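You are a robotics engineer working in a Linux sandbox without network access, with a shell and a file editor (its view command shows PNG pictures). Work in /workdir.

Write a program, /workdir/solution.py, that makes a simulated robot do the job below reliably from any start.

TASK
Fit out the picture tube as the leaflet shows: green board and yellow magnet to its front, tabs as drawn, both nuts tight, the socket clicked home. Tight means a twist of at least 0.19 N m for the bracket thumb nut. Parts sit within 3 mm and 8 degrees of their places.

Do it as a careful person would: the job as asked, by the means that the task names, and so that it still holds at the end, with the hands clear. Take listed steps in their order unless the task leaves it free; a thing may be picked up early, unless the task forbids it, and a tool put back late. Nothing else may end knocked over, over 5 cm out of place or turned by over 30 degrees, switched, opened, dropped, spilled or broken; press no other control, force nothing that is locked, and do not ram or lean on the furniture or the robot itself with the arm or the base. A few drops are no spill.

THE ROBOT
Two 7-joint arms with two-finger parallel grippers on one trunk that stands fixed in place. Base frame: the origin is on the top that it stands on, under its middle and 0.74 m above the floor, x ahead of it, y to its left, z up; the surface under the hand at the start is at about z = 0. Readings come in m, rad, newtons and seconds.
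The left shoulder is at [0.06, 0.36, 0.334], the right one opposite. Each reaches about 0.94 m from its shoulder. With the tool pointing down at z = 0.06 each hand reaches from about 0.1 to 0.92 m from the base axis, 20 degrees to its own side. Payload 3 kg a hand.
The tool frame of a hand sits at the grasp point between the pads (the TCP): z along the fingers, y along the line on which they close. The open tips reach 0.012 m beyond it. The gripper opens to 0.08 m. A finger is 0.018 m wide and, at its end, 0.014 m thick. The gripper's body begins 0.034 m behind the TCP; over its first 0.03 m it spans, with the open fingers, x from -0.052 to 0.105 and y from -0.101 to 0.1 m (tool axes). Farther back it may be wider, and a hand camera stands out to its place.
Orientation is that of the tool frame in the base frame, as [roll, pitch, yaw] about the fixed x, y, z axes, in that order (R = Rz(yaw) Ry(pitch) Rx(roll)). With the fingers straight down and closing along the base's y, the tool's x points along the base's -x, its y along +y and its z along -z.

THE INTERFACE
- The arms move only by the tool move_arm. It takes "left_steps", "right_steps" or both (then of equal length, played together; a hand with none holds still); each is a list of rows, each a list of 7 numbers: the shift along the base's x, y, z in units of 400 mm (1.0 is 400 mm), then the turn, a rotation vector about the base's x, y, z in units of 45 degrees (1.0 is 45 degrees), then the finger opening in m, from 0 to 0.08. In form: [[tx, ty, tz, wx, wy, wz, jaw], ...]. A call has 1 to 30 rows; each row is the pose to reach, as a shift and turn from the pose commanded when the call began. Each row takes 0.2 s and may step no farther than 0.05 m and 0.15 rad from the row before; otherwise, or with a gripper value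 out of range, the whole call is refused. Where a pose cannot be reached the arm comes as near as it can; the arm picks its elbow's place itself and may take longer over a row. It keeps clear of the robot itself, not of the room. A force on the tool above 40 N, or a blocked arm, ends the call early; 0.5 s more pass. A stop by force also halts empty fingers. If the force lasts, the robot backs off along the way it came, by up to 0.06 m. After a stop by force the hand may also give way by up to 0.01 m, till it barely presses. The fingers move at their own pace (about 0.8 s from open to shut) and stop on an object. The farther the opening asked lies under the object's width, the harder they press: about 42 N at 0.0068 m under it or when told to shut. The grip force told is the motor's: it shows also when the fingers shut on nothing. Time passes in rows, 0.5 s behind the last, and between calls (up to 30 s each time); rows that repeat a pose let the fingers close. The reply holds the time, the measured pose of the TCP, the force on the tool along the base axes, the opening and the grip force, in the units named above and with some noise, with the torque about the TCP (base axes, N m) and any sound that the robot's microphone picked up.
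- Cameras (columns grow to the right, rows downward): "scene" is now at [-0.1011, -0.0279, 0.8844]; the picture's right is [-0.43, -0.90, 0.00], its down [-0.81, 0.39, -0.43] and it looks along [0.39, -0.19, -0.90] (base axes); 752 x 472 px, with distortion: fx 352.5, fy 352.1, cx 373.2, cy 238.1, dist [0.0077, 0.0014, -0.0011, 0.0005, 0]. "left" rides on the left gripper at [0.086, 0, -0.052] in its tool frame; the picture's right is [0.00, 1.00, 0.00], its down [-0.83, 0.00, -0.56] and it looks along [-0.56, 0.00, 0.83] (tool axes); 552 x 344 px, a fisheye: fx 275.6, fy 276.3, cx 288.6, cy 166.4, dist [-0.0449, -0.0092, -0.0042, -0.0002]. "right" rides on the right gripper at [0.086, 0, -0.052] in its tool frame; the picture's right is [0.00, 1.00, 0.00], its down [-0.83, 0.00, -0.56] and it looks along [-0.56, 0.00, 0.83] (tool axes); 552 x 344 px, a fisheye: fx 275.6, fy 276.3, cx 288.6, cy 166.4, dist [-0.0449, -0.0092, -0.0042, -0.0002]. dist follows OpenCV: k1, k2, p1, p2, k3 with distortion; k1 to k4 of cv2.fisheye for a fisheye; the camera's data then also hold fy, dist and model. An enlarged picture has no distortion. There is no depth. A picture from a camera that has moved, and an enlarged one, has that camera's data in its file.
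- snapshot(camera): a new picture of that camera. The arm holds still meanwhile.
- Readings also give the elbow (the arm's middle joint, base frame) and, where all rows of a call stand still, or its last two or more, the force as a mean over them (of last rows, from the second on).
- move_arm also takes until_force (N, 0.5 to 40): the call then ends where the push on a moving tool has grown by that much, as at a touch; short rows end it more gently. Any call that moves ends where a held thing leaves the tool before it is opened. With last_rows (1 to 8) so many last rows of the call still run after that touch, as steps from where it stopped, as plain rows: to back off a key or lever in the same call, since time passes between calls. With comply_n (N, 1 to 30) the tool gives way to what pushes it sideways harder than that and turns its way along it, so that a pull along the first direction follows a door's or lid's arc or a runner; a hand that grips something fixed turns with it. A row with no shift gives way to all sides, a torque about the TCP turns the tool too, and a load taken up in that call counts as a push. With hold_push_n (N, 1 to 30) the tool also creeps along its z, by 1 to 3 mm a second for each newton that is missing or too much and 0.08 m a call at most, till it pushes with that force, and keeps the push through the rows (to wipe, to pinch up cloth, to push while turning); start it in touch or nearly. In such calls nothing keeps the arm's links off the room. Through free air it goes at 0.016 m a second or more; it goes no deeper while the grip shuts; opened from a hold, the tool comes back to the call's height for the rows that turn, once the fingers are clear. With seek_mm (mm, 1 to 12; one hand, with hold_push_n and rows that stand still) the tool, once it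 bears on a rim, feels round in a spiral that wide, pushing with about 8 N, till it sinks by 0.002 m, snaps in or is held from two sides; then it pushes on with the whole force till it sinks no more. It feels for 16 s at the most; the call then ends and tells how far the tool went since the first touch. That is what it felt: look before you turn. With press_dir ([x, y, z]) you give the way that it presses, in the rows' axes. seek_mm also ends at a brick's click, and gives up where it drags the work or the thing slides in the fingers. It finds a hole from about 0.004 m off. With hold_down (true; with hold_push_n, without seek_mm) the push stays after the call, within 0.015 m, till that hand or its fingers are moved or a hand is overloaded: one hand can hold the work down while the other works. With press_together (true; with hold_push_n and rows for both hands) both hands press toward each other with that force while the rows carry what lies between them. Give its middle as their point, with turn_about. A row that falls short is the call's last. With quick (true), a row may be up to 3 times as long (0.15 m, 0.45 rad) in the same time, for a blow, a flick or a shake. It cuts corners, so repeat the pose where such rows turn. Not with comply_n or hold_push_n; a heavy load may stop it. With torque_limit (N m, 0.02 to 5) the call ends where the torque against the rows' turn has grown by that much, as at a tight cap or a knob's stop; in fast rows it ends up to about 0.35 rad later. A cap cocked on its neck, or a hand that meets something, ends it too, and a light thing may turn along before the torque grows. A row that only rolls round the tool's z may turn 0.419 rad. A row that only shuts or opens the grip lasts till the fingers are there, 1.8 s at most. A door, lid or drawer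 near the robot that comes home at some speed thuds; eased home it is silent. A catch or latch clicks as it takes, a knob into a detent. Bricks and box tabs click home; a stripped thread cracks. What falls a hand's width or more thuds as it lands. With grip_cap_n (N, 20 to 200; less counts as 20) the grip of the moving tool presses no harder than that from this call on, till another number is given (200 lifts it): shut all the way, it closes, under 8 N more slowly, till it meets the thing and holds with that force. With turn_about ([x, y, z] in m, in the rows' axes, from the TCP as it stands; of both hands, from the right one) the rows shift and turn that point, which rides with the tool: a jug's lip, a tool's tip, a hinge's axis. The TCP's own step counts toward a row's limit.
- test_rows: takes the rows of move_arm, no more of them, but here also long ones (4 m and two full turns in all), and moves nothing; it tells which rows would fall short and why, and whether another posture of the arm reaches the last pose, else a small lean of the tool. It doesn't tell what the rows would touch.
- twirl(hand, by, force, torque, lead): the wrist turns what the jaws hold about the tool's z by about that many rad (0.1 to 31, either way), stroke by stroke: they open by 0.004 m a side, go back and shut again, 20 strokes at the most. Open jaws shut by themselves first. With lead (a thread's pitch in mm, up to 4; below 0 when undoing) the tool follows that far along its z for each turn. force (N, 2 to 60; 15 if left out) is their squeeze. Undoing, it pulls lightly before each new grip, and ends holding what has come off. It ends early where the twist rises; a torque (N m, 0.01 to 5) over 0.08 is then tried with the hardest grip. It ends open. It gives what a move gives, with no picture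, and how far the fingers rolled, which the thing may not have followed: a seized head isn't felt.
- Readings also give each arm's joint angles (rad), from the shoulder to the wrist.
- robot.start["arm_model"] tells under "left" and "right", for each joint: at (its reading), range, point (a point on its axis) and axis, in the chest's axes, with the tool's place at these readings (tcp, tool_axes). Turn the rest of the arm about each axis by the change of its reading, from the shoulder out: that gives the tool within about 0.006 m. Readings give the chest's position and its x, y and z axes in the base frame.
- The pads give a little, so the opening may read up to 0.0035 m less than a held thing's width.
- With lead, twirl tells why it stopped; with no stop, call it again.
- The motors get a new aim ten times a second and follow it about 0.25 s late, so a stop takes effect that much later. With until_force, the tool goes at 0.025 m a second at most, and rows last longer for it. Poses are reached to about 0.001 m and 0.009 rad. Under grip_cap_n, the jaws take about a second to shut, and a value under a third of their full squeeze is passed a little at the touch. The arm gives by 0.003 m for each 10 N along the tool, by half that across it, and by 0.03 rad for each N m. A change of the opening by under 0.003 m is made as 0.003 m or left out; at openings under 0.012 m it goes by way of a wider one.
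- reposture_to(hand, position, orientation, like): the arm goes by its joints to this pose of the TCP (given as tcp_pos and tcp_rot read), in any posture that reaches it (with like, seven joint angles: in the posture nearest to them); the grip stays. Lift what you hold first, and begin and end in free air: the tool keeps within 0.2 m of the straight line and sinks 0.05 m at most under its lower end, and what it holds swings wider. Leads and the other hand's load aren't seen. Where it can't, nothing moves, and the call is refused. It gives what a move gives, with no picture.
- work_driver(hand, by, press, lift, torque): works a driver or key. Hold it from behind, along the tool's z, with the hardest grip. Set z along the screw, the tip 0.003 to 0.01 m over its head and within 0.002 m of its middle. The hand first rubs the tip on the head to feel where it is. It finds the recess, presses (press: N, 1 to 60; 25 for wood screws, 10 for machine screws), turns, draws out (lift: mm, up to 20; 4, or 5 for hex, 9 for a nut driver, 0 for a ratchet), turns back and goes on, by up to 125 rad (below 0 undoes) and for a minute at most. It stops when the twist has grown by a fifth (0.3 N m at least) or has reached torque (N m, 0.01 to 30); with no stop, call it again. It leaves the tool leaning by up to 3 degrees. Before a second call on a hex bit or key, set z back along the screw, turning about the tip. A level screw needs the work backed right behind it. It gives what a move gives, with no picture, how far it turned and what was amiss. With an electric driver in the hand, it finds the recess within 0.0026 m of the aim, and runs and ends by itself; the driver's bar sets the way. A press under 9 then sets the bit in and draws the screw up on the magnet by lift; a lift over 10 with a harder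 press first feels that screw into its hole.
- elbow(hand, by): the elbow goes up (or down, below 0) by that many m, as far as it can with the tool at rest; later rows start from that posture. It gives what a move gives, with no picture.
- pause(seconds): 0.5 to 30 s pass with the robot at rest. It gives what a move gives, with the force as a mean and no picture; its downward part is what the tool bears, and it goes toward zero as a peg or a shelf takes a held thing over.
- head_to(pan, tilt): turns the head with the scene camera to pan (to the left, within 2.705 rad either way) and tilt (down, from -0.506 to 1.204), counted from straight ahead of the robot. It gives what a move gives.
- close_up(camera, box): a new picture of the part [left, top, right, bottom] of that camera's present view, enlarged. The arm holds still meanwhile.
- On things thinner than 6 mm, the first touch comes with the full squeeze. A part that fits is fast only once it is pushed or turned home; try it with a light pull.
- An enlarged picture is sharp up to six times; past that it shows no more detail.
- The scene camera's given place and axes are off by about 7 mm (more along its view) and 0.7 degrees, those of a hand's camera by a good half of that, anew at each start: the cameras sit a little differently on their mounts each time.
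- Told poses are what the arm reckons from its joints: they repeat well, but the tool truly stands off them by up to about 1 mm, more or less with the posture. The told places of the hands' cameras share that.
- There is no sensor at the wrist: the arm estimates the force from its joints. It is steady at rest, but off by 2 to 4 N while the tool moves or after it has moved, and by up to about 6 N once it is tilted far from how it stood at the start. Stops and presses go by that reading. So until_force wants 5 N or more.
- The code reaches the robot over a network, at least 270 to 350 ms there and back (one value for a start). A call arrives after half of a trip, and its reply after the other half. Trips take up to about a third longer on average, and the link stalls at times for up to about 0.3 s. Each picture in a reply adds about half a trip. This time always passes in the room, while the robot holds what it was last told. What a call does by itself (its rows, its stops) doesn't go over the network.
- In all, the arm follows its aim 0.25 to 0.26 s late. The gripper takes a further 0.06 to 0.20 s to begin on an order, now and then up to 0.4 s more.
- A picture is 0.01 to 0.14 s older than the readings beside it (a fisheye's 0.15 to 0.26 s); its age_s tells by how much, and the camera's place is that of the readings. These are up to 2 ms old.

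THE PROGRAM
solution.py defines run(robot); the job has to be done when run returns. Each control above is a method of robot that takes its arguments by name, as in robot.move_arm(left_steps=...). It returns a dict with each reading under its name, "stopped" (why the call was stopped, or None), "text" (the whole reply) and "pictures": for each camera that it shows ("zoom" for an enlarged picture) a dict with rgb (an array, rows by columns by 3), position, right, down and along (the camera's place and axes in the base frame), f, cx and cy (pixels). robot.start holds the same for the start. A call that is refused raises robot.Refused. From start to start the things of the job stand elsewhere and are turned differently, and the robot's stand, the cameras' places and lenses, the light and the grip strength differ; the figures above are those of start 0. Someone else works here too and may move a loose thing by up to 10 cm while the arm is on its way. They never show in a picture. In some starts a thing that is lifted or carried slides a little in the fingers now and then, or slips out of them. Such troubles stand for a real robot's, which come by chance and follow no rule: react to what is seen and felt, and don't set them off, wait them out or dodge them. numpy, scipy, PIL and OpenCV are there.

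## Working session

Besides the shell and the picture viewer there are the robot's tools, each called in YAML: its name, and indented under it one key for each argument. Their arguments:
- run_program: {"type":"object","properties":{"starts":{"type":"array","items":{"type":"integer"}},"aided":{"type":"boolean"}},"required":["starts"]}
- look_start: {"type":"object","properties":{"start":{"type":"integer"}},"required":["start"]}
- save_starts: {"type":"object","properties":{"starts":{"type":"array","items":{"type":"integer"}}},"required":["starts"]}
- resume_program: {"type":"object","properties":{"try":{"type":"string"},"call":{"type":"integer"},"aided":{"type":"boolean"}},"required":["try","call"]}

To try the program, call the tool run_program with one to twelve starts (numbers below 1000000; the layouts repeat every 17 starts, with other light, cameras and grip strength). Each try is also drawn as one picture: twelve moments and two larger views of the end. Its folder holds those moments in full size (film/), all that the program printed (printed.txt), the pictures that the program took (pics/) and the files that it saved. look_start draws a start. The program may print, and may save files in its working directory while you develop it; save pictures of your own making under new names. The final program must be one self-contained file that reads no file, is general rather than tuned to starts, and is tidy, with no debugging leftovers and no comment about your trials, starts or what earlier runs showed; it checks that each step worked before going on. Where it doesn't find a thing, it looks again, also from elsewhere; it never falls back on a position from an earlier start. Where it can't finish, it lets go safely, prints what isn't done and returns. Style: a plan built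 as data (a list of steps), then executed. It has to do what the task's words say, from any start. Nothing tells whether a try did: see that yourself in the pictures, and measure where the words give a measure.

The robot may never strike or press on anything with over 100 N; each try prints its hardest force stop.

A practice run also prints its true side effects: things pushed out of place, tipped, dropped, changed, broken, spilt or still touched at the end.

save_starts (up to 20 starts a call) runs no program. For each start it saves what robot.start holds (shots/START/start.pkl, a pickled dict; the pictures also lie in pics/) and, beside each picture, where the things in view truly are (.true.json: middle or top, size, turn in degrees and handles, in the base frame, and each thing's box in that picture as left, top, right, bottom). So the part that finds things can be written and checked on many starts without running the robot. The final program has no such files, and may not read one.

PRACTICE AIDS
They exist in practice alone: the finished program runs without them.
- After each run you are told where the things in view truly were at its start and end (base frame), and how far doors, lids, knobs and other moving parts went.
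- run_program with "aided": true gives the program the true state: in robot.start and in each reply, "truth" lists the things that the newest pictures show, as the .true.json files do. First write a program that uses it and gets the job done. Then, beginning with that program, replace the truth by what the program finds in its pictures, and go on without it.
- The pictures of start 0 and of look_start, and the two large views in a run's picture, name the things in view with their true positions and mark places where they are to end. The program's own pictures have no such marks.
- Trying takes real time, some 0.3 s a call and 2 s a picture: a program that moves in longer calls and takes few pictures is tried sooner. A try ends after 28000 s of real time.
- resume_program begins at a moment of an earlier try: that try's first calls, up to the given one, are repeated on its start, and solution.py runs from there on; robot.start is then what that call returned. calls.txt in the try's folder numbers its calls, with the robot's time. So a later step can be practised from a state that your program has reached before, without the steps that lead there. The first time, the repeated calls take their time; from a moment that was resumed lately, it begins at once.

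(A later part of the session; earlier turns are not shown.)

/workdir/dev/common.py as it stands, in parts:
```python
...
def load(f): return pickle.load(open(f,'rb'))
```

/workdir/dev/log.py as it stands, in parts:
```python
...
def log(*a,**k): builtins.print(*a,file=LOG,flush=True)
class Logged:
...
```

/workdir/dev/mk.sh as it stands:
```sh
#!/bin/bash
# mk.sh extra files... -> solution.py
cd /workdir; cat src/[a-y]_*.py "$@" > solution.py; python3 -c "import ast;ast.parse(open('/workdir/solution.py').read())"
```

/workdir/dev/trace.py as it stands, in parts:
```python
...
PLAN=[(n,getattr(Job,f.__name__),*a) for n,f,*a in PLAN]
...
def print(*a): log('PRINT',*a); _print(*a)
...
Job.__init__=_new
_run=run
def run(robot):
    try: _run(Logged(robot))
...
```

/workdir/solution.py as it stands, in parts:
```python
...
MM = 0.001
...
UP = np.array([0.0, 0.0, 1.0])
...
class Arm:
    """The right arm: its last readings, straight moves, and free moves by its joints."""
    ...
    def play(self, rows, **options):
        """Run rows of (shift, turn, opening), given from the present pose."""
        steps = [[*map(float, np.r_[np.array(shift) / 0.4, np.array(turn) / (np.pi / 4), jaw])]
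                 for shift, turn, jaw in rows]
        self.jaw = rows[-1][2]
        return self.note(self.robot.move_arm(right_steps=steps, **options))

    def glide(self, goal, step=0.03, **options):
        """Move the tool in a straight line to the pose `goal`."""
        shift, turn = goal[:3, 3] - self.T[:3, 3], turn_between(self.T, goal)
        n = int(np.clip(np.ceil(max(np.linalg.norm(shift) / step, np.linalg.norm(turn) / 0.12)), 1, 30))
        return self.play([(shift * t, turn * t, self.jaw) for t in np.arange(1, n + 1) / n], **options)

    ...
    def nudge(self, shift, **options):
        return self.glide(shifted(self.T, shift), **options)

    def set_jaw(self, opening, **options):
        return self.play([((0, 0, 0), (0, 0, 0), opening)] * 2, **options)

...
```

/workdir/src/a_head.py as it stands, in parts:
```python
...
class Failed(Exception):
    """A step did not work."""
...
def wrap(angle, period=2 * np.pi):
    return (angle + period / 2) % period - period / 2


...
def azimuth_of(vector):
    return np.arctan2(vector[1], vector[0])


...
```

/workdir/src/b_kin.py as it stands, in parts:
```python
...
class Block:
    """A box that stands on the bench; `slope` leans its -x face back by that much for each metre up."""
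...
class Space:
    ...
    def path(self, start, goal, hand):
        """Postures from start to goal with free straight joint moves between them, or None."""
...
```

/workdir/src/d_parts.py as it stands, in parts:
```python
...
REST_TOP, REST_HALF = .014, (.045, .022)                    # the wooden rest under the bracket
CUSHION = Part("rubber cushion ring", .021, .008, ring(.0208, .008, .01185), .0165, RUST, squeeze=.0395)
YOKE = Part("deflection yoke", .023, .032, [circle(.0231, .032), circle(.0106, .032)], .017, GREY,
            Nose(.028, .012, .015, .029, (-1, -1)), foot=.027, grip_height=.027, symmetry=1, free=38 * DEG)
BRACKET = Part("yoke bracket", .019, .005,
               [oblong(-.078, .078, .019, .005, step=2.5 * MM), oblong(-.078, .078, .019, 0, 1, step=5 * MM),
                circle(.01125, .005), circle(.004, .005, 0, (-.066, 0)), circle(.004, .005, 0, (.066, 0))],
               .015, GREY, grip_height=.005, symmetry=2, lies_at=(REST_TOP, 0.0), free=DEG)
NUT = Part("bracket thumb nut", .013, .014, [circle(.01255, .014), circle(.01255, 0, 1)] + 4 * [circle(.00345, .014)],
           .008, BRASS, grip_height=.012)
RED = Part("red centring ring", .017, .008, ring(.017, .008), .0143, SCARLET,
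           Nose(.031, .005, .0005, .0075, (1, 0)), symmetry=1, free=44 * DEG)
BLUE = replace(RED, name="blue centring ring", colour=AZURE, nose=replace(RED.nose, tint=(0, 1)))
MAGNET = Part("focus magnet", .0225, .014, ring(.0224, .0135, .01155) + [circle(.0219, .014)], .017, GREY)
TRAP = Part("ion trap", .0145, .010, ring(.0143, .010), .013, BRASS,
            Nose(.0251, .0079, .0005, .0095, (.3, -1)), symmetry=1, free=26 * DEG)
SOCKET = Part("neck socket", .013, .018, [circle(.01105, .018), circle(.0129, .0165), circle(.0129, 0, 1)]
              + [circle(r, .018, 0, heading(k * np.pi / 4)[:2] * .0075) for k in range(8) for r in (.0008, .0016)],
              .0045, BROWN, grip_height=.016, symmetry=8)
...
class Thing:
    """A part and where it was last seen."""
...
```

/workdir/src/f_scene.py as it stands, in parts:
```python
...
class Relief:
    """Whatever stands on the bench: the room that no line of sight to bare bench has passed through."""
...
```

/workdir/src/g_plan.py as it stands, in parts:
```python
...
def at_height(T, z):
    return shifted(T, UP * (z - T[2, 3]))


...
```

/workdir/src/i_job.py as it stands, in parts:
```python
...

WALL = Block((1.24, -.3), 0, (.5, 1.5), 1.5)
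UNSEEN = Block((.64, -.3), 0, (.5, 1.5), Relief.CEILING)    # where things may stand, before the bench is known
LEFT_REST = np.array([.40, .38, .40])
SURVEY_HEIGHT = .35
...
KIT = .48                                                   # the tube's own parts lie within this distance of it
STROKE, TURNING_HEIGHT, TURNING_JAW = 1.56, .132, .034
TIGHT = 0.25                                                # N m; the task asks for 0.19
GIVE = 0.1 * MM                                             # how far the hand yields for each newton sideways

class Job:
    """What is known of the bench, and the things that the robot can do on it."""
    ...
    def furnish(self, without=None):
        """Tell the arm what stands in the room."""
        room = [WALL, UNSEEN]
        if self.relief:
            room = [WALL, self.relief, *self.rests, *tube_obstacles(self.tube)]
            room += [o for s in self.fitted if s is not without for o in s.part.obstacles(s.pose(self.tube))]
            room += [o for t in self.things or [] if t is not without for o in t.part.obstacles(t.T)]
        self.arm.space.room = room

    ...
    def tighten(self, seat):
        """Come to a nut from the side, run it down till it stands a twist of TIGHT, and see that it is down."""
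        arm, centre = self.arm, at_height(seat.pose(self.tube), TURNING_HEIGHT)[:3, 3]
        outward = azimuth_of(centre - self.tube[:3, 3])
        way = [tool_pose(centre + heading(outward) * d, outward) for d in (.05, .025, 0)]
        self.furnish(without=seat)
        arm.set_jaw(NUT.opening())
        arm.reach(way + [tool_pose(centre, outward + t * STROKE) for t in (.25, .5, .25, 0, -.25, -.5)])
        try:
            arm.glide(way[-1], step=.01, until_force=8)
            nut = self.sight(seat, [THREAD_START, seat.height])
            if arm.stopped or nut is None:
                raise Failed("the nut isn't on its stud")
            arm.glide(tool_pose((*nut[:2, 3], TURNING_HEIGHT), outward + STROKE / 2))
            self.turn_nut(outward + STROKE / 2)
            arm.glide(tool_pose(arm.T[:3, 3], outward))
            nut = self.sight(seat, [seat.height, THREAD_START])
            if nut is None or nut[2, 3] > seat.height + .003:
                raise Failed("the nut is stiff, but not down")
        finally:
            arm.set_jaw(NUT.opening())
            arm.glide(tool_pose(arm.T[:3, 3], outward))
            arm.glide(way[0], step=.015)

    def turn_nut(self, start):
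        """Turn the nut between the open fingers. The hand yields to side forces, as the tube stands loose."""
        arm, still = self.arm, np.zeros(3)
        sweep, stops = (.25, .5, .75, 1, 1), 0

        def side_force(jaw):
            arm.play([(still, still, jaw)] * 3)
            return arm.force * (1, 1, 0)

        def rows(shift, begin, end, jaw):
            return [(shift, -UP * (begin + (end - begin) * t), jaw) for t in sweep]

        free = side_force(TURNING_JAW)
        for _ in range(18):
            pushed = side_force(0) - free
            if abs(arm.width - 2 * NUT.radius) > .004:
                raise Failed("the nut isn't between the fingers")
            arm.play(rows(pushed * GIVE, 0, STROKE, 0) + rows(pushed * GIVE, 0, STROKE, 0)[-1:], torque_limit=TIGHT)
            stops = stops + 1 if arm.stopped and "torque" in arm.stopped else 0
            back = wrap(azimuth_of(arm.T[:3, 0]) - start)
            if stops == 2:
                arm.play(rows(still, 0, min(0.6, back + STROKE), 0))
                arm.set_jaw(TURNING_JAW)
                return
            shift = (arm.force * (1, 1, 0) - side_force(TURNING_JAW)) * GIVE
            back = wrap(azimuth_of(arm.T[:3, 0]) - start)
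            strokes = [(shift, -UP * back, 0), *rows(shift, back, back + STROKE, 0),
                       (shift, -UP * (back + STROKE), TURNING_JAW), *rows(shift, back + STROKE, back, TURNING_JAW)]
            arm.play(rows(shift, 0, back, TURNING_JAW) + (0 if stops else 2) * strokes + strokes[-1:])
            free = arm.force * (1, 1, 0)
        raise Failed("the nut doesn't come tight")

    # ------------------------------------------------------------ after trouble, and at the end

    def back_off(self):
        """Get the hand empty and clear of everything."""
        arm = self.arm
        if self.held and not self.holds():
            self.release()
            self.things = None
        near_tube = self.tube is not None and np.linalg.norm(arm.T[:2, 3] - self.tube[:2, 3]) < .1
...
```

```bash
cd /workdir; grep -h "twirl" runs/01[4-9]*/log.txt runs/02[0-8]*/log.txt runs/01[4-9]*/printed.txt runs/02[0-8]*/printed.txt 2>/dev/null | cut -c1-420 | head -20; for r in 1 4 10 13 15 16; do echo -n "start $r grips: "; grep -o " g=[0-9]*" runs/034_start$r/log.txt | sort | uniq -c | sort -rn | head -5 | tr '\n' ' '; echo; done; for r in 019 020 021 022 023 025 026; do echo == $r; tail -n 14 runs/${r}_start15/printed.txt | cut -c1-220; done
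```

```text
   #5 twirl t=142 (16.8) p=[0.2565, -0.5147, 0.1345] w=0.0397 F=[0.8, -1.2, 2.7] Tz=0.07 the twist at the wrist rose to the torque asked for fingers rolled: 1.169 strokes: 3 stopped: the twist at the wrist rose to the torque asked for
   #7 twirl t=162 (22.1) p=[0.24, -0.5118, 0.1341] w=0.0000 F=[-0.1, -0.5, -0.2] Tz=0.04 the grip shut on nothing fingers rolled: 0.0 strokes: 0 stopped: the grip shut on nothing
start 1 grips:     201  g=0     118  g=25       8  g=24       7  g=26       5  g=4 
start 4 grips:     218  g=0     104  g=27       8  g=26       6  g=28       4  g=3 
start 10 grips:     201  g=0     124  g=30       6  g=5       3  g=31       3  g=29 
start 13 grips:     178  g=0     110  g=31      16  g=30       7  g=32       7  g=3 
start 15 grips:     161  g=0      94  g=35      11  g=34       6  g=36       5  g=5 
start 16 grips:     232  g=0      73  g=36       6  g=5       3  g=35       2  g=4 
== 019
1 -74.43 [-0.09, 0.33, 0.26] [2.2, 1.8, 3.1] None [(-27.0, [0.256, -0.518]), (-91.0, [0.257, -0.452])] []
2 -75.40 [-0.26, 0.01, 0.14] [2.4, 2.8, 4.5] None  []
3 -76.49 [-0.12, 0.32, 0.3] [3.6, 1.9, 2.8] None [(-28.0, [0.256, -0.518]), (-91.0, [0.257, -0.452])] []
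4 -77.69 [-0.16, -0.21, 0.29] [0.3, -0.1, 4.4] None  []
5 -79.01 [-0.14, 0.16, 0.27] [0.8, 1.5, 0.9] None [(-28.0, [0.256, -0.518]), (-91.0, [0.257, -0.452])] []
6 -80.33 [-0.11, -0.15, 0.22] [-0.1, 1.9, -0.8] None  []
7 -81.36 [-0.34, -0.22, 0.16] [-1.6, 2.3, 2.8] None [(-29.0, [0.256, -0.518]), (-91.0, [0.257, -0.452])] []
8 -82.39 [-0.29, 0.11, 0.17] [0.2, 2.9, 0.5] None  []
9 -83.59 [-0.27, 0.19, 0.2] [1.9, 0.4, 0.3] None [(-29.0, [0.256, -0.518]), (-91.0, [0.257, -0.452])] []
10 -84.80 [-0.13, 0.04, 0.26] [0.4, -0.1, 1.2] None  []
11 -86.00 [-0.01, 0.05, 0.17] [0.8, 1.9, 1.5] None [(-29.0, [0.256, -0.518]), (-91.0, [0.257, -0.452])] []
[-0.07, 0.19, 0.29]
[-0.05, 0.08, 0.06] -86.23
[-0.04, 0.08, 0.08]
== 020
-89.21 [0.09, -0.04, 0.28] [0.0, -1.7, 2.5] 34.9 0.0251 None [(-27.0, [0.256, -0.518]), (-91.0, [0.257, -0.452])] []
-89.21 [0.03, -0.24, -0.02] [-1.1, -0.5, 5.5] 35.0 0.0251 None [(-27.0, [0.256, -0.518]), (-91.0, [0.257, -0.452])] []
-89.21 [-0.03, 0.06, 0.18] [0.2, -1.4, 2.6] 35.5 0.0251 None [(-27.0, [0.256, -0.518]), (-91.0, [0.257, -0.452])] []
-89.90 [-0.21, 0.21, 0.06] [0.8, 0.3, 1.1] 0.0 0.0393 None [(-27.0, [0.256, -0.518]), (-91.0, [0.257, -0.452])] ['fingers rolled: 0.593', 'strokes: 1']
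-90.07 [-0.47, -0.09, 0.03] [-0.5, 3.1, 0.7] 0.1 0.0393 None [(-27.0, [0.256, -0.518]), (-91.0, [0.257, -0.452])] ['fingers rolled: 0.593', 'strokes: 1']
-55.52 [-0.16, 0.06, -0.09] [0.8, -0.8, -0.7] 34.7 0.0251 None [(-27.0, [0.256, -0.518]), (-91.0, [0.258, -0.452])] []
-72.25 [-0.25, -0.07, 0.29] [-0.7, 1.0, 1.1] 35.1 0.0245 None [(-27.0, [0.256, -0.518]), (-91.0, [0.258, -0.452])] []
-72.25 [-0.32, -0.19, 0.13] [-0.5, 1.4, 3.0] 35.0 0.0245 None [(-27.0, [0.256, -0.518]), (-91.0, [0.258, -0.452])] []
-106.68 [-0.31, -0.03, 0.37] [0.8, 1.6, 2.2] 35.0 0.0249 None [(-27.0, [0.256, -0.518]), (-91.0, [0.258, -0.452])] []
-106.68 [-0.23, 0.17, 0.3] [1.2, 1.6, 1.8] 34.7 0.0249 None [(-27.0, [0.256, -0.518]), (-91.0, [0.258, -0.452])] []
-107.20 [-0.45, 0.01, 0.12] [0.6, 2.4, 1.7] 0.1 0.0348 None [(-27.0, [0.256, -0.518]), (-91.0, [0.258, -0.452])] []
== 021
turned mean -0.010 sd 0.074 first 0.016 last -0.036 [-0.9     0.25    3.0125] 0.0251
turned slow mean 0.098 sd 0.054 first 0.105 last 0.090 [ 0.8937 -0.1875  1.3   ] 0.0245
open mean 0.037 sd 0.008 first 0.038 last 0.036 [0.85 0.15 0.35] 0.0346
[(-26.0, [0.256, -0.518, 0.12]), (-91.0, [0.257, -0.452, 0.086])]
h 0.1290 shut mean -0.092 sd 0.092 first -0.116 last -0.068 [2.32 1.94 2.95] 0.0251
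turned mean 0.107 sd 0.099 first 0.111 last 0.103 [ 0.3438 -0.3562  1.825 ] 0.0251
turned slow mean 0.087 sd 0.054 first 0.109 last 0.066 [ 1.0063 -0.7188  0.3625] 0.0245
open mean 0.019 sd 0.009 first 0.022 last 0.016 [ 0.7875 -0.6187 -0.6125] 0.0346
[(-25.0, [0.256, -0.518, 0.12]), (-91.0, [0.257, -0.452, 0.086])]
h 0.1265 shut mean 0.018 sd 0.102 first 0.102 last -0.066 [0.76 0.63 3.09] 0.0251
turned mean -0.067 sd 0.099 first -0.082 last -0.051 [3.3687 2.9625 2.775 ] 0.0253
turned slow mean 0.121 sd 0.047 first 0.139 last 0.104 [0.8    0.6063 2.4375] 0.0247
open mean 0.060 sd 0.011 first 0.059 last 0.061 [1.2062 0.8688 1.3187] 0.0336
[(-26.0, [0.256, -0.518, 0.12]), (-91.0, [0.257, -0.452, 0.086])]
== 022
do az -107.1 [-2.0] mean -0.013 sd 0.080 [2.18, 1.55, 0.27] 0.0245 33.3
do az -110.5 [-6.0] mean 0.050 sd 0.041 [1.45, 0.53, 1.2] 0.0245 32.8
do az -113.9 [-9.0] mean 0.040 sd 0.020 [1.17, -0.1, 2.31] 0.0245 33.2
do az -117.4 [-12.0] mean 0.162 sd 0.043 [0.47, -0.74, 3.76] 0.0245 33.0
do az -120.8 [-15.0] mean -0.052 sd 0.025 [-0.1, -0.21, 1.94] 0.0245 33.6
do az -123.9 [-18.0] mean 0.205 sd 0.021 [0.6, 0.57, 4.08] 0.0245 33.3
do az -127.4 [-20.0] mean 0.165 sd 0.019 [0.83, 1.3, 2.65] 0.0245 33.4
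do az -131.0 [-23.0] mean 0.032 sd 0.017 [1.27, 0.44, 2.94] 0.0245 33.7
do az -134.1 [-24.0] mean 0.188 sd 0.027 [4.69, 2.12, 2.88] 0.0247 34.0
do az -137.7 [-24.0] mean 0.117 sd 0.029 [0.19, -0.53, 3.32] 0.0251 35.1
do az -141.2 [-25.0] mean 0.170 sd 0.021 [-0.98, 1.6, 2.26] 0.0251 35.2
do az -145.0 [-25.0] mean 0.020 sd 0.014 [-0.51, 1.5, 3.55] 0.0251 34.6
do az -148.5 [-25.0] mean 0.015 sd 0.031 [1.26, 0.88, 3.03] 0.0251 34.4
open az -148.7 [-25.0] mean 0.027 sd 0.009 [1.33, 1.26, 2.15] 0.034 0.0
== 023
push 0.1338 [-0.64, 1.83, 14.05] 0.0249 None
push 0.1336 [-1.76, 2.55, 21.05] 0.0249 None
push 0.1335 [-2.86, 3.4, 28.8] 0.0249 None
push 0.1335 [-3.8, 4.33, 36.3] 0.0249 None
undone [7.0]
2 [-15.0] -84.1 ['fingers rolled: 0.908', 'strokes: 2']
2 [-19.0] -100.3 ['fingers rolled: 0.908', 'strokes: 3']
4 [-19.0] -108.7 ['fingers rolled: 0.908', 'strokes: 2']
7 [-20.0] -108.8 ['fingers rolled: 0.908', 'strokes: 2']
10 [-16.0] -60.2 ['fingers rolled: 0.157', 'strokes: 4', 'stopped: it turns too hard, or the strokes slip, at about 0.53 N m']
15 [-25.0] -106.5 ['fingers rolled: 0.908', 'strokes: 4']
22 [-25.0] -96.8 ['fingers rolled: 0.908', 'strokes: 3']
30 [-25.0] -59.8 ['fingers rolled: 0.262', 'strokes: 3', 'stopped: it turns too hard, or the strokes slip, at about 0.37 N m']
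60 [-25.0] -71.8 ['fingers rolled: 0.227', 'strokes: 2', 'stopped: it turns too hard, or the strokes slip, at about 0.42 N m']
== 025
Traceback (most recent call last):
  File "solution.py", line 786, in run
    r=A.play(rows); free=np.array(r['right_mean force'])*(1,1,0)
                                  ~^^^^^^^^^^^^^^^^^^^^
KeyError: 'right_mean force'
== 026
mean 0 23s d0 [0.62 0.69] d1 [-0.59  0.25] [ 0.2587 -0.3859  0.1322] [ 0.2582 -0.3859  0.132 ] w 0.0247 spring -0.03 Tz 0.0  None [([0.259, -0.386, 0.126], 0.0), ([0.257, -0.452, 0.086], -91.0)] [-0.38 -0.19  0.24 -0.06 
mean 1 54s d0 [0.34 0.7 ] d1 [-0.84  0.04] [ 0.2587 -0.3859  0.1322] [ 0.2582 -0.3859  0.132 ] w 0.0247 spring -0.03 Tz 0.01  None [([0.259, -0.386, 0.125], 90.0), ([0.258, -0.452, 0.086], -91.0)] [-0.39 -0.26  0.24 -0.0
mean 2 83s d0 [0.73 1.78] d1 [ 0.39 -0.2 ] [ 0.2587 -0.3855  0.132 ] [ 0.2585 -0.3854  0.1318] w 0.0245 spring 0.00 Tz -0.1  None [([0.259, -0.385, 0.124], 180.0), ([0.257, -0.451, 0.086], -91.0)] [-0.39 -0.25  0.24 -0.0
mean 3 114s d0 [0.63 0.86] d1 [0.01 0.19] [ 0.2586 -0.3854  0.1323] [ 0.2585 -0.3855  0.132 ] w 0.0245 spring 0.00 Tz 0.11  None [([0.259, -0.385, 0.123], -90.0), ([0.257, -0.451, 0.086], -91.0)] [-0.38 -0.26  0.23 -0.08
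mean 4 146s d0 [ 0.95 -0.01] d1 [-0.35 -0.32] [ 0.2585 -0.3855  0.1323] [ 0.2585 -0.3855  0.132 ] w 0.0245 spring 0.00 Tz 0.03  None [([0.259, -0.385, 0.123], 1.0), ([0.257, -0.451, 0.086], -91.0)] [-0.39 -0.25  0.24 -0.
mean 5 184s d0 [-0.12  0.82] d1 [-0.31  0.34] [ 0.2585 -0.3854  0.1323] [ 0.2585 -0.3854  0.1321] w 0.0245 spring 0.00 Tz -0.09  None [([0.259, -0.385, 0.122], 91.0), ([0.257, -0.451, 0.086], -91.0)] [-0.38 -0.26  0.23 -
mean 6 221s d0 [ 0.72 -0.27] d1 [ 0.22 -0.52] [ 0.2585 -0.3853  0.1321] [ 0.2586 -0.3853  0.1319] w 0.0245 spring 0.00 Tz 0.03  None [([0.259, -0.385, 0.121], -179.0), ([0.257, -0.451, 0.086], -91.0)] [-0.38 -0.25  0.23 
mean 7 257s d0 [-0.5  -0.44] d1 [-0.04 -0.43] [ 0.2585 -0.3854  0.1318] [ 0.2585 -0.3853  0.1316] w 0.0245 spring 0.00 Tz 0.01  None [([0.259, -0.385, 0.12], -90.0), ([0.257, -0.451, 0.086], -91.0)] [-0.36 -0.26  0.22 -0
mean 8 286s d0 [-0.59  0.88] d1 [ 1.43 -2.47] [ 0.2585 -0.3853  0.1321] [ 0.2585 -0.3858  0.1321] w 0.0245 spring -0.27 Tz 0.06 stopped in row 3 (right hand): the torque grew by the amount None [([0.259, -0.385, 0.12], -
mean 9 300s d0 [2.07 1.39] d1 [ 1.03 -0.52] [ 0.2592 -0.3851  0.1321] [ 0.2592 -0.3852  0.1322] w 0.0245 spring 0.00 Tz 0.22 stopped in row 2 (right hand): the torque grew by the amount None [([0.259, -0.385, 0.12], -118
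mean 10 317s d0 [-0.76  0.24] d1 [0.19 0.67] [ 0.2592 -0.3852  0.1321] [ 0.2588 -0.385   0.132 ] w 0.0245 spring 0.00 Tz 0.04 stopped in row 4 (right hand): the torque grew by the amount None [([0.259, -0.385, 0.12], -11
mean 11 332s d0 [0.69 0.56] d1 [-1.   -0.31] [ 0.2589 -0.3848  0.1318] [ 0.2581 -0.3846  0.1316] w 0.0245 spring 0.00 Tz 0.19 stopped in row 2 (right hand): the torque grew by the amount None [([0.258, -0.385, 0.12], -11
```

```bash
cd /workdir; cat > dev/e1.py <<'E'
import re
def run(robot):
    R=Logged(robot); arm=Arm(R); arm.jaw=0; still=np.zeros(3)
    def tr():
        o=R.close_up(camera='right',box=[150.,40.,450.,340.])
        return [(t['yaw'],t['centre'][:2]) for t in o['truth'] if 'nut' in t['name'] and np.linalg.norm(t['centre'][:2]-arm.T[:2,3])<.02 or t['name']=='picture tube']
    T0=arm.T.copy(); print(tr())
    def home():
        arm.set_jaw(.034); arm.glide(T0)
    for jaw in (0,.034):
      for step in (.3,.06):
        out=[]
        for lim in ((.2,.3,.4,.5,.65) if jaw==0 else (.1,.2,.3)):
            res=''
            for k in range(4 if jaw==0 else 2):
                home(); arm.set_jaw(jaw)
                arm.play([(still,-UP*a,jaw) for a in np.arange(step,1.21,step)],torque_limit=lim)
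                res+=' '+(re.search(r'row (\d+)',arm.stopped).group(1) if arm.stopped else '-')
            out.append('%.2f:%s'%(lim,res))
        print(jaw,step,' | '.join(out),tr())
    home(); arm.set_jaw(0)
    for k in range(6):
        arm.nudge(-UP*.002); arm.play([(still,still,0)]*3); print('push %.4f %s'%(arm.T[2,3],np.round(arm.force,1)),end='; ')
        if arm.force[2]>33: break
    home()
E
cat src/[a-d]_*.py dev/log.py dev/e1.py > solution.py
```

```text
(no output)
```

resume_program:
  try: "034_start1"
  call: 204
  aided: true

```text
start 1: the program ran to its end; ended at 971 s after 230 calls; force stops 1, the hardest at 40 N; side effects: pt tube is still touched; picture: runs/036_start1/film.png
truly, at the start (base frame, m): rubber cushion ring middle [0.097, -0.021, 0.004], turned -6.0 degrees; deflection yoke middle [0.066, -0.154, 0.016], turned -62.0 degrees; yoke bracket middle [0.271, -0.389, 0.017], turned -8.0 degrees; red centring ring middle [0.344, -0.07, 0.004], turned 168.0 degrees; blue centring ring middle [0.155, -0.15, 0.004], turned -177.0 degrees; focus magnet middle [0.214, -0.097, 0.007], turned -96.0 degrees; ion trap middle [0.288, 0.028, 0.005], turned -23.0 degrees; bracket thumb nut middle [0.179, -0.461, 0.007], turned -74.0 degrees; bracket thumb nut middle [0.286, -0.461, 0.007], turned -102.0 degrees; neck socket middle [0.378, -0.471, 0.009], turned -89.0 degrees; bracket rest middle [0.271, -0.389, 0.007], turned -98.0 degrees; picture tube middle [0.257, -0.25, 0.086], turned -90.0 degrees; tall glass tube middle [0.229, -0.548, 0.053], turned -90.0 degrees; picture tube leaflet middle [0.55, -0.211, 0.133], turned -101.0 degrees; yellow coil can middle [0.177, -0.548, 0.037], turned -90.0 degrees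; black metal tube middle [0.229, -0.598, 0.036], turned -90.0 degrees
truly, at the end (base frame, m): rubber cushion ring middle [0.27, -0.28, 0.074], turned 2.0 degrees; deflection yoke middle [0.268, -0.28, 0.094], turned -91.0 degrees; yoke bracket middle [0.267, -0.28, 0.113], turned 88.0 degrees; red centring ring middle [0.344, -0.07, 0.004], turned 168.0 degrees; blue centring ring middle [0.155, -0.15, 0.004], turned -177.0 degrees; focus magnet middle [0.214, -0.097, 0.007], turned -96.0 degrees; ion trap middle [0.288, 0.028, 0.005], turned -23.0 degrees; bracket thumb nut middle [0.27, -0.213, 0.128], turned -27.0 degrees; bracket thumb nut middle [0.265, -0.345, 0.122], turned -150.0 degrees; neck socket middle [0.378, -0.471, 0.009], turned -89.0 degrees; picture tube middle [0.268, -0.279, 0.088], turned -92.0 degrees; bracket rest middle [0.271, -0.389, 0.007], turned -98.0 degrees; tall glass tube middle [0.229, -0.548, 0.053], turned -90.0 degrees; yellow coil can middle [0.177, -0.548, 0.037], turned -90.0 degrees; tube shield middle [0.125, -0.548, 0.043], turned -90.0 degrees; picture tube leaflet middle [0.55, -0.211, 0.133], turned -101.0 degrees
[(-119.0, [0.258, -0.317]), (-90.0, [0.257, -0.251])]
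0 0.3 0.20: 3 3 3 2 | 0.30: 3 - 2 3 | 0.40: - - 3 - | 0.50: - - - - | 0.65: - - - - [(-143.0, [0.256, -0.32]), (-92.0, [0.258, -0.254])]
0 0.06 0.20: 2 5 9 2 | 0.30: - 18 - 10 | 0.40: 10 - - - | 0.50: - - - - | 0.65: - - - - [(-93.0, [0.272, -0.282])]
0.034 0.3 0.10: 4 4 | 0.20: - - | 0.30: - - [(-92.0, [0.272, -0.281])]
0.034 0.06 0.10: - 18 | 0.20: 11 - | 0.30: - - [(-93.0, [0.271, -0.28])]
push 0.1327 [ 8.5 -8.  10.4]; push 0.1313 [  9.9 -11.2  17.2]; push 0.1298 [  9.5 -12.   17. ]; push 0.1278 [-1.1 -2.   0.8]; push 0.1266 [-1.4 -3.   8.4]; push 0.1263 [-0.5 -3.8  9.9];
```

```bash
cd /workdir; cat > dev/e1.py <<'E'
import re
def run(robot):
    R=Logged(robot); arm=Arm(R); arm.jaw=0; still=np.zeros(3)
    T0=arm.T.copy()
    for z in (.1345,.132,.130):
        arm.set_jaw(.034); arm.glide(at_height(T0,z)); arm.play([(still,still,.034)]*3); f0=arm.force; arm.set_jaw(0); s=''
        for k in range(14):
            arm.nudge(-UP*0); arm.play([(-UP*.0015,still,0)]*3); s+=' %.1f:%.0f'%(arm.T[2,3]*1000,(arm.force-f0)[2])
            if arm.force[2]>32 or arm.T[2,3]<.127: break
        arm.play([(still,still,0)]*15); s+=' rest %.1f:%.0f'%(arm.T[2,3]*1000,(arm.force-f0)[2])
        print(z,s)
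        arm.nudge(UP*.008)
    arm.set_jaw(.034)
E
sed -i 's/arm.nudge(-UP\*0); //' dev/e1.py; cat src/[a-d]_*.py src/g_plan.py dev/log.py dev/e1.py > solution.py
```

```text
(no output)
```

resume_program:
  try: "034_start1"
  call: 204
  aided: true

```text
start 1: the program ran to its end; ended at 554 s after 41 calls; force stops 1, the hardest at 40 N; side effects: none; picture: runs/037_start1/film.png
truly, at the start (base frame, m): rubber cushion ring middle [0.097, -0.021, 0.004], turned -6.0 degrees; deflection yoke middle [0.066, -0.154, 0.016], turned -62.0 degrees; yoke bracket middle [0.271, -0.389, 0.017], turned -8.0 degrees; red centring ring middle [0.344, -0.07, 0.004], turned 168.0 degrees; blue centring ring middle [0.155, -0.15, 0.004], turned -177.0 degrees; focus magnet middle [0.214, -0.097, 0.007], turned -96.0 degrees; ion trap middle [0.288, 0.028, 0.005], turned -23.0 degrees; bracket thumb nut middle [0.179, -0.461, 0.007], turned -74.0 degrees; bracket thumb nut middle [0.286, -0.461, 0.007], turned -102.0 degrees; neck socket middle [0.378, -0.471, 0.009], turned -89.0 degrees; bracket rest middle [0.271, -0.389, 0.007], turned -98.0 degrees; picture tube middle [0.257, -0.25, 0.086], turned -90.0 degrees; tall glass tube middle [0.229, -0.548, 0.053], turned -90.0 degrees; picture tube leaflet middle [0.55, -0.211, 0.133], turned -101.0 degrees; yellow coil can middle [0.177, -0.548, 0.037], turned -90.0 degrees; black metal tube middle [0.229, -0.598, 0.036], turned -90.0 degrees
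truly, at the end (base frame, m): rubber cushion ring middle [0.259, -0.253, 0.072], turned 4.0 degrees; deflection yoke middle [0.258, -0.254, 0.092], turned -89.0 degrees; yoke bracket middle [0.258, -0.254, 0.111], turned 91.0 degrees; red centring ring middle [0.344, -0.07, 0.004], turned 168.0 degrees; blue centring ring middle [0.155, -0.15, 0.004], turned -177.0 degrees; focus magnet middle [0.214, -0.097, 0.007], turned -96.0 degrees; ion trap middle [0.288, 0.028, 0.005], turned -23.0 degrees; bracket thumb nut middle [0.258, -0.187, 0.126], turned -23.0 degrees; bracket thumb nut middle [0.26, -0.319, 0.12], turned -120.0 degrees; neck socket middle [0.378, -0.471, 0.009], turned -89.0 degrees; picture tube middle [0.259, -0.253, 0.086], turned -89.0 degrees; bracket rest middle [0.271, -0.389, 0.007], turned -98.0 degrees; tall glass tube middle [0.229, -0.548, 0.053], turned -90.0 degrees; yellow coil can middle [0.177, -0.548, 0.037], turned -90.0 degrees; tube shield middle [0.125, -0.548, 0.043], turned -90.0 degrees; picture tube leaflet middle [0.55, -0.211, 0.133], turned -101.0 degrees
0.1345  134.1:5 134.0:12 133.6:14 133.6:20 133.5:28 133.5:35 rest 133.4:35
0.132  131.2:5 131.2:9 130.6:13 129.2:15 127.5:14 127.5:21 127.3:26 127.2:30 125.5:28 rest 125.6:2
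0.13  135.0:7 135.0:10 133.9:12 133.6:19 133.5:25 133.5:29 133.1:34 rest 133.0:33
```

```bash
cd /workdir; cat > dev/e1.py <<'E'
import re
def run(robot):
    R=Logged(robot); arm=Arm(R); arm.jaw=0; still=np.zeros(3)
    def tr():
        o=R.close_up(camera='right',box=[150.,40.,450.,340.])
        return [(t['yaw'],t['centre'][:2]) for t in o['truth'] if 'nut' in t['name'] and np.linalg.norm(t['centre'][:2]-arm.T[:2,3])<.02 or t['name']=='picture tube']
    T0=at_height(arm.T,.1345)
    for push in (0,0,4,4,7,7,9,9):
        arm.set_jaw(.034); arm.glide(T0); arm.play([(still,still,.034)]*3); f0=arm.force; arm.set_jaw(0)
        arm.play([(-UP*push*MM*t,still,0) for t in (.5,1,1,1)]); a='%.1f %s'%(arm.T[2,3]*1000,np.round(arm.force-f0))
        o=arm.play([(still,-UP*t,0) for t in (.3,.6,.9,1.2,1.2,1.2)])
        print(push,a,'-> %.1f %s tz %.2f'%(arm.T[2,3]*1000,np.round(arm.force-f0),o['right_ft_torque'][2]),tr(),arm.stopped,'heard' in o['text'])
        arm.play([(UP*push*MM*t,still,0) for t in (.5,1)])
    arm.set_jaw(.034)
E
cat src/[a-d]_*.py src/g_plan.py dev/log.py dev/e1.py > solution.py
```

```text
(no output)
```

resume_program:
  try: "034_start1"
  call: 204
  aided: true

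```text
start 1: the program ran to its end; ended at 594 s after 65 calls; force stops 0; side effects: none; picture: runs/038_start1/film.png
truly, at the start (base frame, m): rubber cushion ring middle [0.097, -0.021, 0.004], turned -6.0 degrees; deflection yoke middle [0.066, -0.154, 0.016], turned -62.0 degrees; yoke bracket middle [0.271, -0.389, 0.017], turned -8.0 degrees; red centring ring middle [0.344, -0.07, 0.004], turned 168.0 degrees; blue centring ring middle [0.155, -0.15, 0.004], turned -177.0 degrees; focus magnet middle [0.214, -0.097, 0.007], turned -96.0 degrees; ion trap middle [0.288, 0.028, 0.005], turned -23.0 degrees; bracket thumb nut middle [0.179, -0.461, 0.007], turned -74.0 degrees; bracket thumb nut middle [0.286, -0.461, 0.007], turned -102.0 degrees; neck socket middle [0.378, -0.471, 0.009], turned -89.0 degrees; bracket rest middle [0.271, -0.389, 0.007], turned -98.0 degrees; picture tube middle [0.257, -0.25, 0.086], turned -90.0 degrees; tall glass tube middle [0.229, -0.548, 0.053], turned -90.0 degrees; picture tube leaflet middle [0.55, -0.211, 0.133], turned -101.0 degrees; yellow coil can middle [0.177, -0.548, 0.037], turned -90.0 degrees; black metal tube middle [0.229, -0.598, 0.036], turned -90.0 degrees
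truly, at the end (base frame, m): rubber cushion ring middle [0.257, -0.252, 0.072], turned 3.0 degrees; deflection yoke middle [0.257, -0.253, 0.092], turned -90.0 degrees; yoke bracket middle [0.256, -0.253, 0.111], turned 90.0 degrees; red centring ring middle [0.344, -0.07, 0.004], turned 168.0 degrees; blue centring ring middle [0.155, -0.15, 0.004], turned -177.0 degrees; focus magnet middle [0.214, -0.097, 0.007], turned -96.0 degrees; ion trap middle [0.288, 0.028, 0.005], turned -23.0 degrees; bracket thumb nut middle [0.258, -0.186, 0.126], turned -25.0 degrees; bracket thumb nut middle [0.257, -0.318, 0.12], turned -144.0 degrees; neck socket middle [0.378, -0.471, 0.009], turned -89.0 degrees; picture tube middle [0.257, -0.252, 0.086], turned -90.0 degrees; bracket rest middle [0.271, -0.389, 0.007], turned -98.0 degrees; picture tube leaflet middle [0.55, -0.211, 0.133], turned -101.0 degrees; turret leaflet middle [0.564, 0.38, 0.133], turned -90.0 degrees; brown channel strip middle [0.324, 0.5, 0.039], turned -90.0 degrees; turret drum middle [0.27, 0.38, 0.081], turned -90.0 degrees
0 134.1 [-0. -0.  0.] -> 133.8 [ 1. -1.  0.] tz 0.00 [(-139.0, [0.258, -0.317]), (-90.0, [0.257, -0.251])] None False
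0 135.1 [1. 1. 1.] -> 135.2 [ 3. -1.  1.] tz 0.18 [(-139.0, [0.258, -0.317]), (-90.0, [0.257, -0.251])] None False
4 133.3 [-2. -3. 14.] -> 133.5 [ 1. -3. 12.] tz -0.02 [(-141.0, [0.258, -0.317]), (-90.0, [0.257, -0.251])] None False
4 135.3 [-2. -2. 14.] -> 132.6 [ 4. -0.  3.] tz 0.26 [(-141.0, [0.257, -0.317]), (-90.0, [0.258, -0.251])] None False
7 133.7 [-4. -4. 13.] -> 133.4 [-1. -3. 10.] tz 0.07 [(-142.0, [0.257, -0.317]), (-90.0, [0.257, -0.251])] None False
7 133.5 [-5. -4. 15.] -> 133.3 [-1. -1. 11.] tz 0.20 [(-142.0, [0.257, -0.317]), (-90.0, [0.258, -0.251])] None False
9 133.6 [-6. -4. 16.] -> 133.4 [-2.  3. 14.] tz 0.05 [(-143.0, [0.257, -0.317]), (-90.0, [0.258, -0.251])] None False
9 133.6 [-8. -8. 17.] -> 133.6 [-2. -1. 14.] tz 0.08 [(-143.0, [0.258, -0.318]), (-90.0, [0.258, -0.252])] None False
```

```bash
cd /workdir; for r in 1 4 10 13 15 16; do echo "start $r"; grep -A4 "^sight" runs/034_start$r/log.txt | awk '/^sight/{n=$2 $3; k=$0 ~ /, /} /fit sight/{s=s" "$4} /-> seen/{printf "%s[%s] z=%s az=%s | ", substr(n,1,8), s, $5, $7; s=""}'; echo; grep "^  inspect" runs/034_start$r/log.txt | sed 's/  inspect (array(//; s/), np.float64(/ /; s/))//; s/\(\.[0-9]\)[0-9]*/\1/g; s/  */ /g' | tr '\n' ';'; echo; done
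```

```text
start 1
rubbercu[ 0.53] z=70.2) az=-179.7 | deflecti[ 0.85] z=75.5) az=-179.4 | yokebrac[ 0.55] z=106.1) az=-89.8 | brackett[ 0.81] z=119.0) az=-179.7 | brackett[ 0.80] z=118.7) az=-179.6 | brackett[ 0.55 0.26] z=119.5) az=-179.6 | brackett[ 0.69 0.18] z=112.9) az=-179.6 | brackett[ 0.57 0.20] z=119.6) az=-179.6 | brackett[ 0.54 0.19] z=114.8) az=-179.6 | redcentr[ 0.57] z=113.2) az=132.1 | bluecent[ 0.67] z=121.0) az=-132.7 | focusmag[ 0.65] z=129.0) az=-180.0 | iontrap[ 0.68] z=142.8) az=179.7 | necksock[ 0.83] z=164.4) az=179.8 | 
[-0.1, -0.0, 2.1] 0.0;[-0.3, -0.1, -0.4] 0.2;[-0.3, 0.3, -1.9] -0.0;[ 0.1, -0.0, -1.0] 0.0;[ 0.2, -0.1, -1.3] 0.0;[-0.1, 0.1, 0.1] -0.4;[-0.5, 0.6, -0.0] -0.2;[-0.3, -0.4, -0.0 ] 0.0;[-0.4, -0.0, -0.1] -0.3;[-0.0, 0.0, 0.3] -0.2;
start 4
rubbercu[ 0.58] z=70.0) az=179.7 | deflecti[ 0.76] z=74.9) az=-178.7 | yokebrac[ 0.63] z=107.6) az=-90.8 | brackett[ 0.79] z=118.5) az=179.9 | brackett[ 0.81] z=119.0) az=179.8 | brackett[ 0.62 0.22] z=118.8) az=179.8 | brackett[ 0.65 0.25] z=112.1) az=179.8 | brackett[ 0.58 0.28] z=119.1) az=179.8 | brackett[ 0.63 0.24] z=112.1) az=179.8 | redcentr[ 0.62] z=112.7) az=131.7 | bluecent[ 0.65] z=121.7) az=-133.8 | focusmag[ 0.67] z=129.5) az=178.8 | iontrap[ 0.75] z=142.6) az=178.9 | necksock[ 0.87] z=164.2) az=178.4 | 
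[-0.3, -0.6, 2.0] 0.0;[-0.0, 0.3, -1.0] 1.5;[ 0.1, 0.6, -0.4] -0.4;[ 0.2, -0.0, -1.5] 0.0;[-0.0, -0.3, -0.9] 0.0;[-0.0, 0.1, -0.2] 0.3;[-0.3, -0.5, 0.6] -0.1;[-0.2, 0.0 , 0.5] 0.0;[-0.4, 0.0, -0.3] 0.0;[-0.0, -0.0, 0.2] -0.4;
start 10
rubbercu[ 0.56] z=69.9) az=179.8 | deflecti[ 0.80] z=75.4) az=-178.9 | yokebrac[ 0.60] z=108.2) az=-90.0 | brackett[ 0.78] z=118.7) az=179.8 | brackett[ 0.77] z=119.2) az=179.9 | brackett[ 0.58 0.35] z=119.0) az=179.9 | brackett[ 0.66 0.24] z=112.8) az=179.9 | brackett[ 0.60 0.38] z=119.3) az=179.9 | brackett[ 0.67 0.34] z=112.7) az=179.9 | redcentr[ 0.66] z=112.4) az=131.0 | bluecent[ 0.70] z=121.4) az=-133.6 | focusmag[ 0.69] z=129.2) az=179.0 | iontrap[ 0.79] z=142.0) az=179.0 | necksock[ 0.81] z=164.6) az=178.8 | 
[-0.0, 0.1, 1.9] 0.0;[ 0.0, -0.0 , -0.5] 1.3;[0.0, 0.4, 0.2] 0.1;[ 0.4, -0.1, -1.2] 0.0;[-0.0 , 0.0, -0.7] 0.0;[-0.2, -0.2, -0.6 ] -0.5;[-0.0, 0.0, 0.3] -0.0;[-0.0, -0.3, 0.1] 0.0;[ 0.2, 0.3, -0.9] 0.0;[-0.3, -0.0, 0.6] -0.2;
start 13
rubbercu[ 0.54] z=70.0) az=-179.9 | deflecti[ 0.73] z=75.6) az=-178.7 | yokebrac[ 0.62] z=108.4) az=-89.9 | brackett[ 0.75] z=119.9) az=-180.0 | brackett[ 0.68] z=118.2) az=-180.0 | brackett[ 0.54 0.28] z=119.1) az=-180.0 | brackett[ 0.52 0.20] z=111.6) az=-180.0 | brackett[ 0.23 0.20] z=121.0) az=-180.0 | brackett[ 0.67 0.17] z=112.5) az=-180.0 | redcentr[ 0.58] z=113.2) az=130.4 | bluecent[ 0.64] z=121.4) az=-134.9 | focusmag[ 0.69] z=129.4) az=177.6 | iontrap[ 0.77] z=142.0) az=177.7 | necksock[ 0.79] z=164.6) az=178.0 | 
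[-0.4 , 0.2, 1.9] 0.0;[ 0.3, 0.1 , -0.3] 1.2;[ 0.5, -0.6, 0.4] 0.0;[-0.1, 0.0, -0.1] 0.0;[-0.5, 0.3, -1.8] 0.0;[-0.3 , -0.3, 0.2] 0.2;[-0.4, -0.3, 0.3] 0.0;[ 0.0, -0.3, 0.4] 0.0;[-0.1, -0.5, -0.9] 0.0;[-0.4, 0.1, 0.5] 0.3;
start 15
rubbercu[ 0.59] z=69.9) az=179.8 | deflecti[ 0.75] z=75.9) az=179.5 | yokebrac[ 0.58] z=107.7) az=-90.6 | brackett[ 0.82] z=118.6) az=179.8 | brackett[ 0.73] z=118.9) az=179.8 | brackett[ 0.60 0.26] z=119.6) az=179.8 | brackett[ 0.70 0.17] z=113.1) az=179.8 | brackett[ 0.58 0.25] z=119.6) az=179.8 | brackett[ 0.67 0.21] z=112.3) az=179.8 | redcentr[ 0.64] z=113.1) az=131.9 | bluecent[ 0.69] z=121.2) az=-130.3 | focusmag[ 0.69] z=129.3) az=179.4 | iontrap[ 0.69] z=143.6) az=-178.3 | necksock[ 0.89] z=164.6) az=179.5 | 
[-0.6, 0.2 , 1.8] 0.0;[ 0.3, -0.4, -0.0] -0.2;[-0.1, -0.6, -0.2] -0.3;[ 0.0, -0.2, -1.3] 0.0;[-0.0, 0.0, -1.1] 0.0;[0.2, 0.1, 0.0] 0.0;[-0.6, 0.0, 0.2 ] 2.9;[-0.1, -0.2, 0.3] 0.0;[-0.4, -0.2, 0.5] 2.2;[-0.4, -0.0, 0.6] 0.1;
start 16
rubbercu[ 0.58] z=70.7) az=-179.5 | deflecti[ 0.78] z=75.7) az=179.4 | yokebrac[ 0.60] z=108.2) az=-90.0 | brackett[ 0.73] z=117.4) az=-179.5 | brackett[ 0.82] z=118.9) az=-179.6 | brackett[ 0.59 0.25] z=119.6) az=-179.6 | brackett[ 0.65 0.20] z=112.7) az=-179.6 | brackett[ 0.57 0.21] z=120.1) az=-179.6 | brackett[ 0.61 0.23] z=113.3) az=-179.6 | 
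[-0.7, 0.4, 2.6 ] 0.0;[-0.1, -0.1, -0.3] -1.1;[ 0.9, -0.4, 0.2] -0.4;[-0.2, -0.2, -2.6] 0.0;[ 0.5, 0.3, -1.0] 0.0;
```

```bash
cd /workdir; python3 - <<'E'
s=open('src/i_job.py').read()
a=s.index('    def turn_nut(self, start):'); b=s.index('    # ------------------------------------------------------------ after trouble')
s=s[:a]+'''    def turn_nut(self, start):
        """Turn the nut between the open fingers, from the azimuth `start`, till it stands the twist time after time.

        The hand yields to side forces, as the tube stands loose. Once the nut resists, the hand bears down on it too,
        so that the pads carry more twist before they slip.
        """
        arm, still, stops = self.arm, np.zeros(3), 0

        def side_force(jaw):
            arm.play([(still, still, jaw)] * 3)
            return arm.force * (1, 1, 0)

        def rows(shift, begin, end, jaw):
            return [(shift, -UP * (begin + (end - begin) * t), jaw) for t in (.25, .5, .75, 1, 1)]

        free = side_force(TURNING_JAW)
        for _ in range(30):
            shift = (side_force(0) - free) * GIVE
            if abs(arm.width - 2 * NUT.radius) > .004:
                raise Failed("the nut isn't between the fingers")
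            if stops:
                arm.play(rows(shift, 0, 0, 0) + rows(shift, 0, STROKE, 0), torque_limit=TIGHT, hold_push_n=BEAR_DOWN)
            else:
                arm.play(rows(shift, 0, STROKE, 0), torque_limit=SNUG)
            resisted = "torque" in (arm.stopped or "")
            shift = (arm.force * (1, 1, 0) - side_force(TURNING_JAW)) * (0 if stops else GIVE)
            stops = stops + 1 if resisted else 0
            if stops == 4:
                return
            shift[2], back = TURNING_HEIGHT - arm.T[2, 3], wrap(azimuth_of(arm.T[:3, 0]) - start)
            strokes = [(shift, -UP * back, 0), *rows(shift, back, back + STROKE, 0),
                       (shift, -UP * (back + STROKE), TURNING_JAW), *rows(shift, back + STROKE, back, TURNING_JAW)]
            arm.play(rows(shift, 0, back, TURNING_JAW) + (0 if stops else 2) * strokes + strokes[-1:])
            free = arm.force * (1, 1, 0)
        raise Failed("the nut doesn't come tight")

'''+s[b:]
s=s.replace('''STROKE, TURNING_HEIGHT, TURNING_JAW = 1.56, .132, .034
TIGHT = 0.25                                                # N m; the task asks for 0.19
''','''STROKE, TURNING_HEIGHT, TURNING_JAW = 1.56, .135, .034
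SNUG, TIGHT = 0.25, 0.31                                    # N m as read: the task's 0.19, and the wrist's own drag
BEAR_DOWN = 14                                              # N
''')
s=s.replace("nut[2, 3] > seat.height + .003:\n                raise Failed(\"the nut is stiff","nut[2, 3] > seat.height + .0015:\n                raise Failed(\"the nut is stiff")
s=s.replace('''WALL = Block((1.24, -.3), 0, (.5, 1.5), 1.5)
''','''WALL = Block((1.24, -.3), 0, (.5, 1.5), 1.5)
LEDGE = Block((0, 0), 0, (.073, .029), .106)                # juts out from the robot's stand
''').replace("room = [WALL, UNSEEN]","room = [WALL, LEDGE, UNSEEN]").replace("room = [WALL, self.relief,","room = [WALL, LEDGE, self.relief,")
open('src/i_job.py','w').write(s)
t=open('dev/trace.py').read()
if 'state_' not in t:
    t=t.replace("_run=run\n",'''_attempt=attempt
def attempt(job,name,*a):
    k=[i for i,s in enumerate(PLAN) if s[0]==name and tuple(s[1:])==a]
    if k and job.relief:
        pickle.dump(dict(things=[(t.part.name,t.T) for t in job.things or []],rests=[(r.centre,np.arctan2(r.sin,r.cos)) for r in job.rests],heights=job.relief.heights.astype(np.float16),tube=job.tube,mount=job.eye.mount,bench=job.bench,fitted=len(job.fitted),jaw=job.arm.jaw,call=job.robot.n,truth=job.robot.truth),open('state_%d.pkl'%k[0],'wb'))
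        log('STEP',k[0],name,'call',job.robot.n)
    return _attempt(job,name,*a)
_run=run
''')
    open('dev/trace.py','w').write(t)
E
cat > dev/mkres.py <<'E'
# mkres.py run step [last step] -> dev/res.py
import sys,pickle,base64,zlib,os,glob
run,k=sys.argv[1],int(sys.argv[2]); last=int(sys.argv[3]) if len(sys.argv)>3 else 99
f='/workdir/runs/%s/state_%d.pkl'%(run,k)
if os.path.exists(f): S=pickle.load(open(f,'rb'))
else:
    S=pickle.load(open('/workdir/runs/%s/stock1.pkl'%run,'rb')); M=pickle.load(open('/workdir/runs/%s/meta.pkl'%run,'rb')); n=k-4 if k<9 else 5 if k<11 else k-6
    m=[m for m in M if m['fitted']==n][0]; S.update(tube=m['tube'],bench=m['bench'],fitted=n,jaw=.04,call='?')
    done=['rubber cushion ring','deflection yoke','yoke bracket','bracket thumb nut','bracket thumb nut','red centring ring','blue centring ring','focus magnet','ion trap'][:n]
    S['things']=[t for t in S['things'] if t[0] not in done]
S.pop('truth',None); print('call',S['call'])
open('/workdir/dev/res.py','w').write('''
import base64,zlib
_S=pickle.loads(zlib.decompress(base64.b64decode(%r)))
_P={p.name:p for p in (CUSHION,YOKE,BRACKET,NUT,RED,BLUE,MAGNET,TRAP,SOCKET)}
_new2=Job.__init__
def _res(J,robot):
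    st=robot.start=dict(robot.start); st['arm_model']=_AM; st['pictures']={'right':robot.snapshot(camera='right')['pictures']['right']}; robot.n=0
    _new2(J,robot); S=_S; J.tube=S['tube']; J.eye.mount=S['mount']; J.bench=S['bench']; J.fitted=SEATS[:S['fitted']]; J.arm.jaw=S['jaw']; J.rounds=1
    J.things=[Thing(_P[k],T) for k,T in S['things']]; J.rests=[Block(c,a,REST_HALF,REST_TOP) for c,a in S['rests']]
    R=J.relief=Relief.__new__(Relief); R.heights=S['heights'].astype(float); R.field=None
    xs,ys,R.zs=(np.arange(a,b,R.STEP) for a,b in zip(R.LOW,R.HIGH)); R.floor=np.stack(np.meshgrid(xs,ys,[0],indexing='ij'),-1)[:,:,0]
    R.centre,R.radius,R.top=(R.LOW+R.HIGH)[:2]/2,1,R.CEILING+.02
Job.__init__=_res
_AM=%r
_att=attempt
def attempt(job,name,*a):
    k=[i for i,s in enumerate(PLAN) if s[0]==name and tuple(s[1:])==a]
    return True if k and not %d<=k[0]<=%d else _att(job,name,*a)
'''%(base64.b64encode(zlib.compress(pickle.dumps(S))).decode(),pickle.load(open('/workdir/shots/1/start.pkl','rb'))['arm_model'],k,last))
E
python3 dev/mkres.py 034_start1 10 10; dev/mk.sh dev/log.py dev/trace.py dev/res.py; grep -n -A3 "^tighten bracket thumb nut-1" runs/034_start1/log.txt | cut -c1-100; grep -n -A1 "^tighten" runs/034_start16/log.txt | cut -c1-100
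```

```text
call ?
382:tighten bracket thumb nut-1
383-   #217 move_a t=512 (1.0) p=[0.2578, -0.3659, 0.1325] w=0.0417 g=0 F=[0.0, -0.5, 0.4] Tz=0.21 
384-   #218 repost t=515 (2.6) p=[0.4331, -0.1723, 0.2063] w=0.0417 g=0 F=[-1.6, -0.9, 0.9] Tz=-0.01
385-   #219 repost t=517 (1.7) p=[0.2557, -0.1337, 0.1319] w=0.0417 g=0 F=[-1.0, -0.9, 0.7] Tz=0.09 
360:tighten bracket thumb nut1
361-   #187 move_a t=390 (1.2) p=[0.2589, -0.2843, 0.2082] w=0.0416 g=0 F=[0.6, -0.2, -0.7] Tz=0.06 
--
423:tighten bracket thumb nut-1
424-   #240 move_a t=539 (1.1) p=[0.2577, -0.4664, 0.1322] w=0.0421 g=0 F=[-1.4, -0.5, -1.8] Tz=-0.1
```

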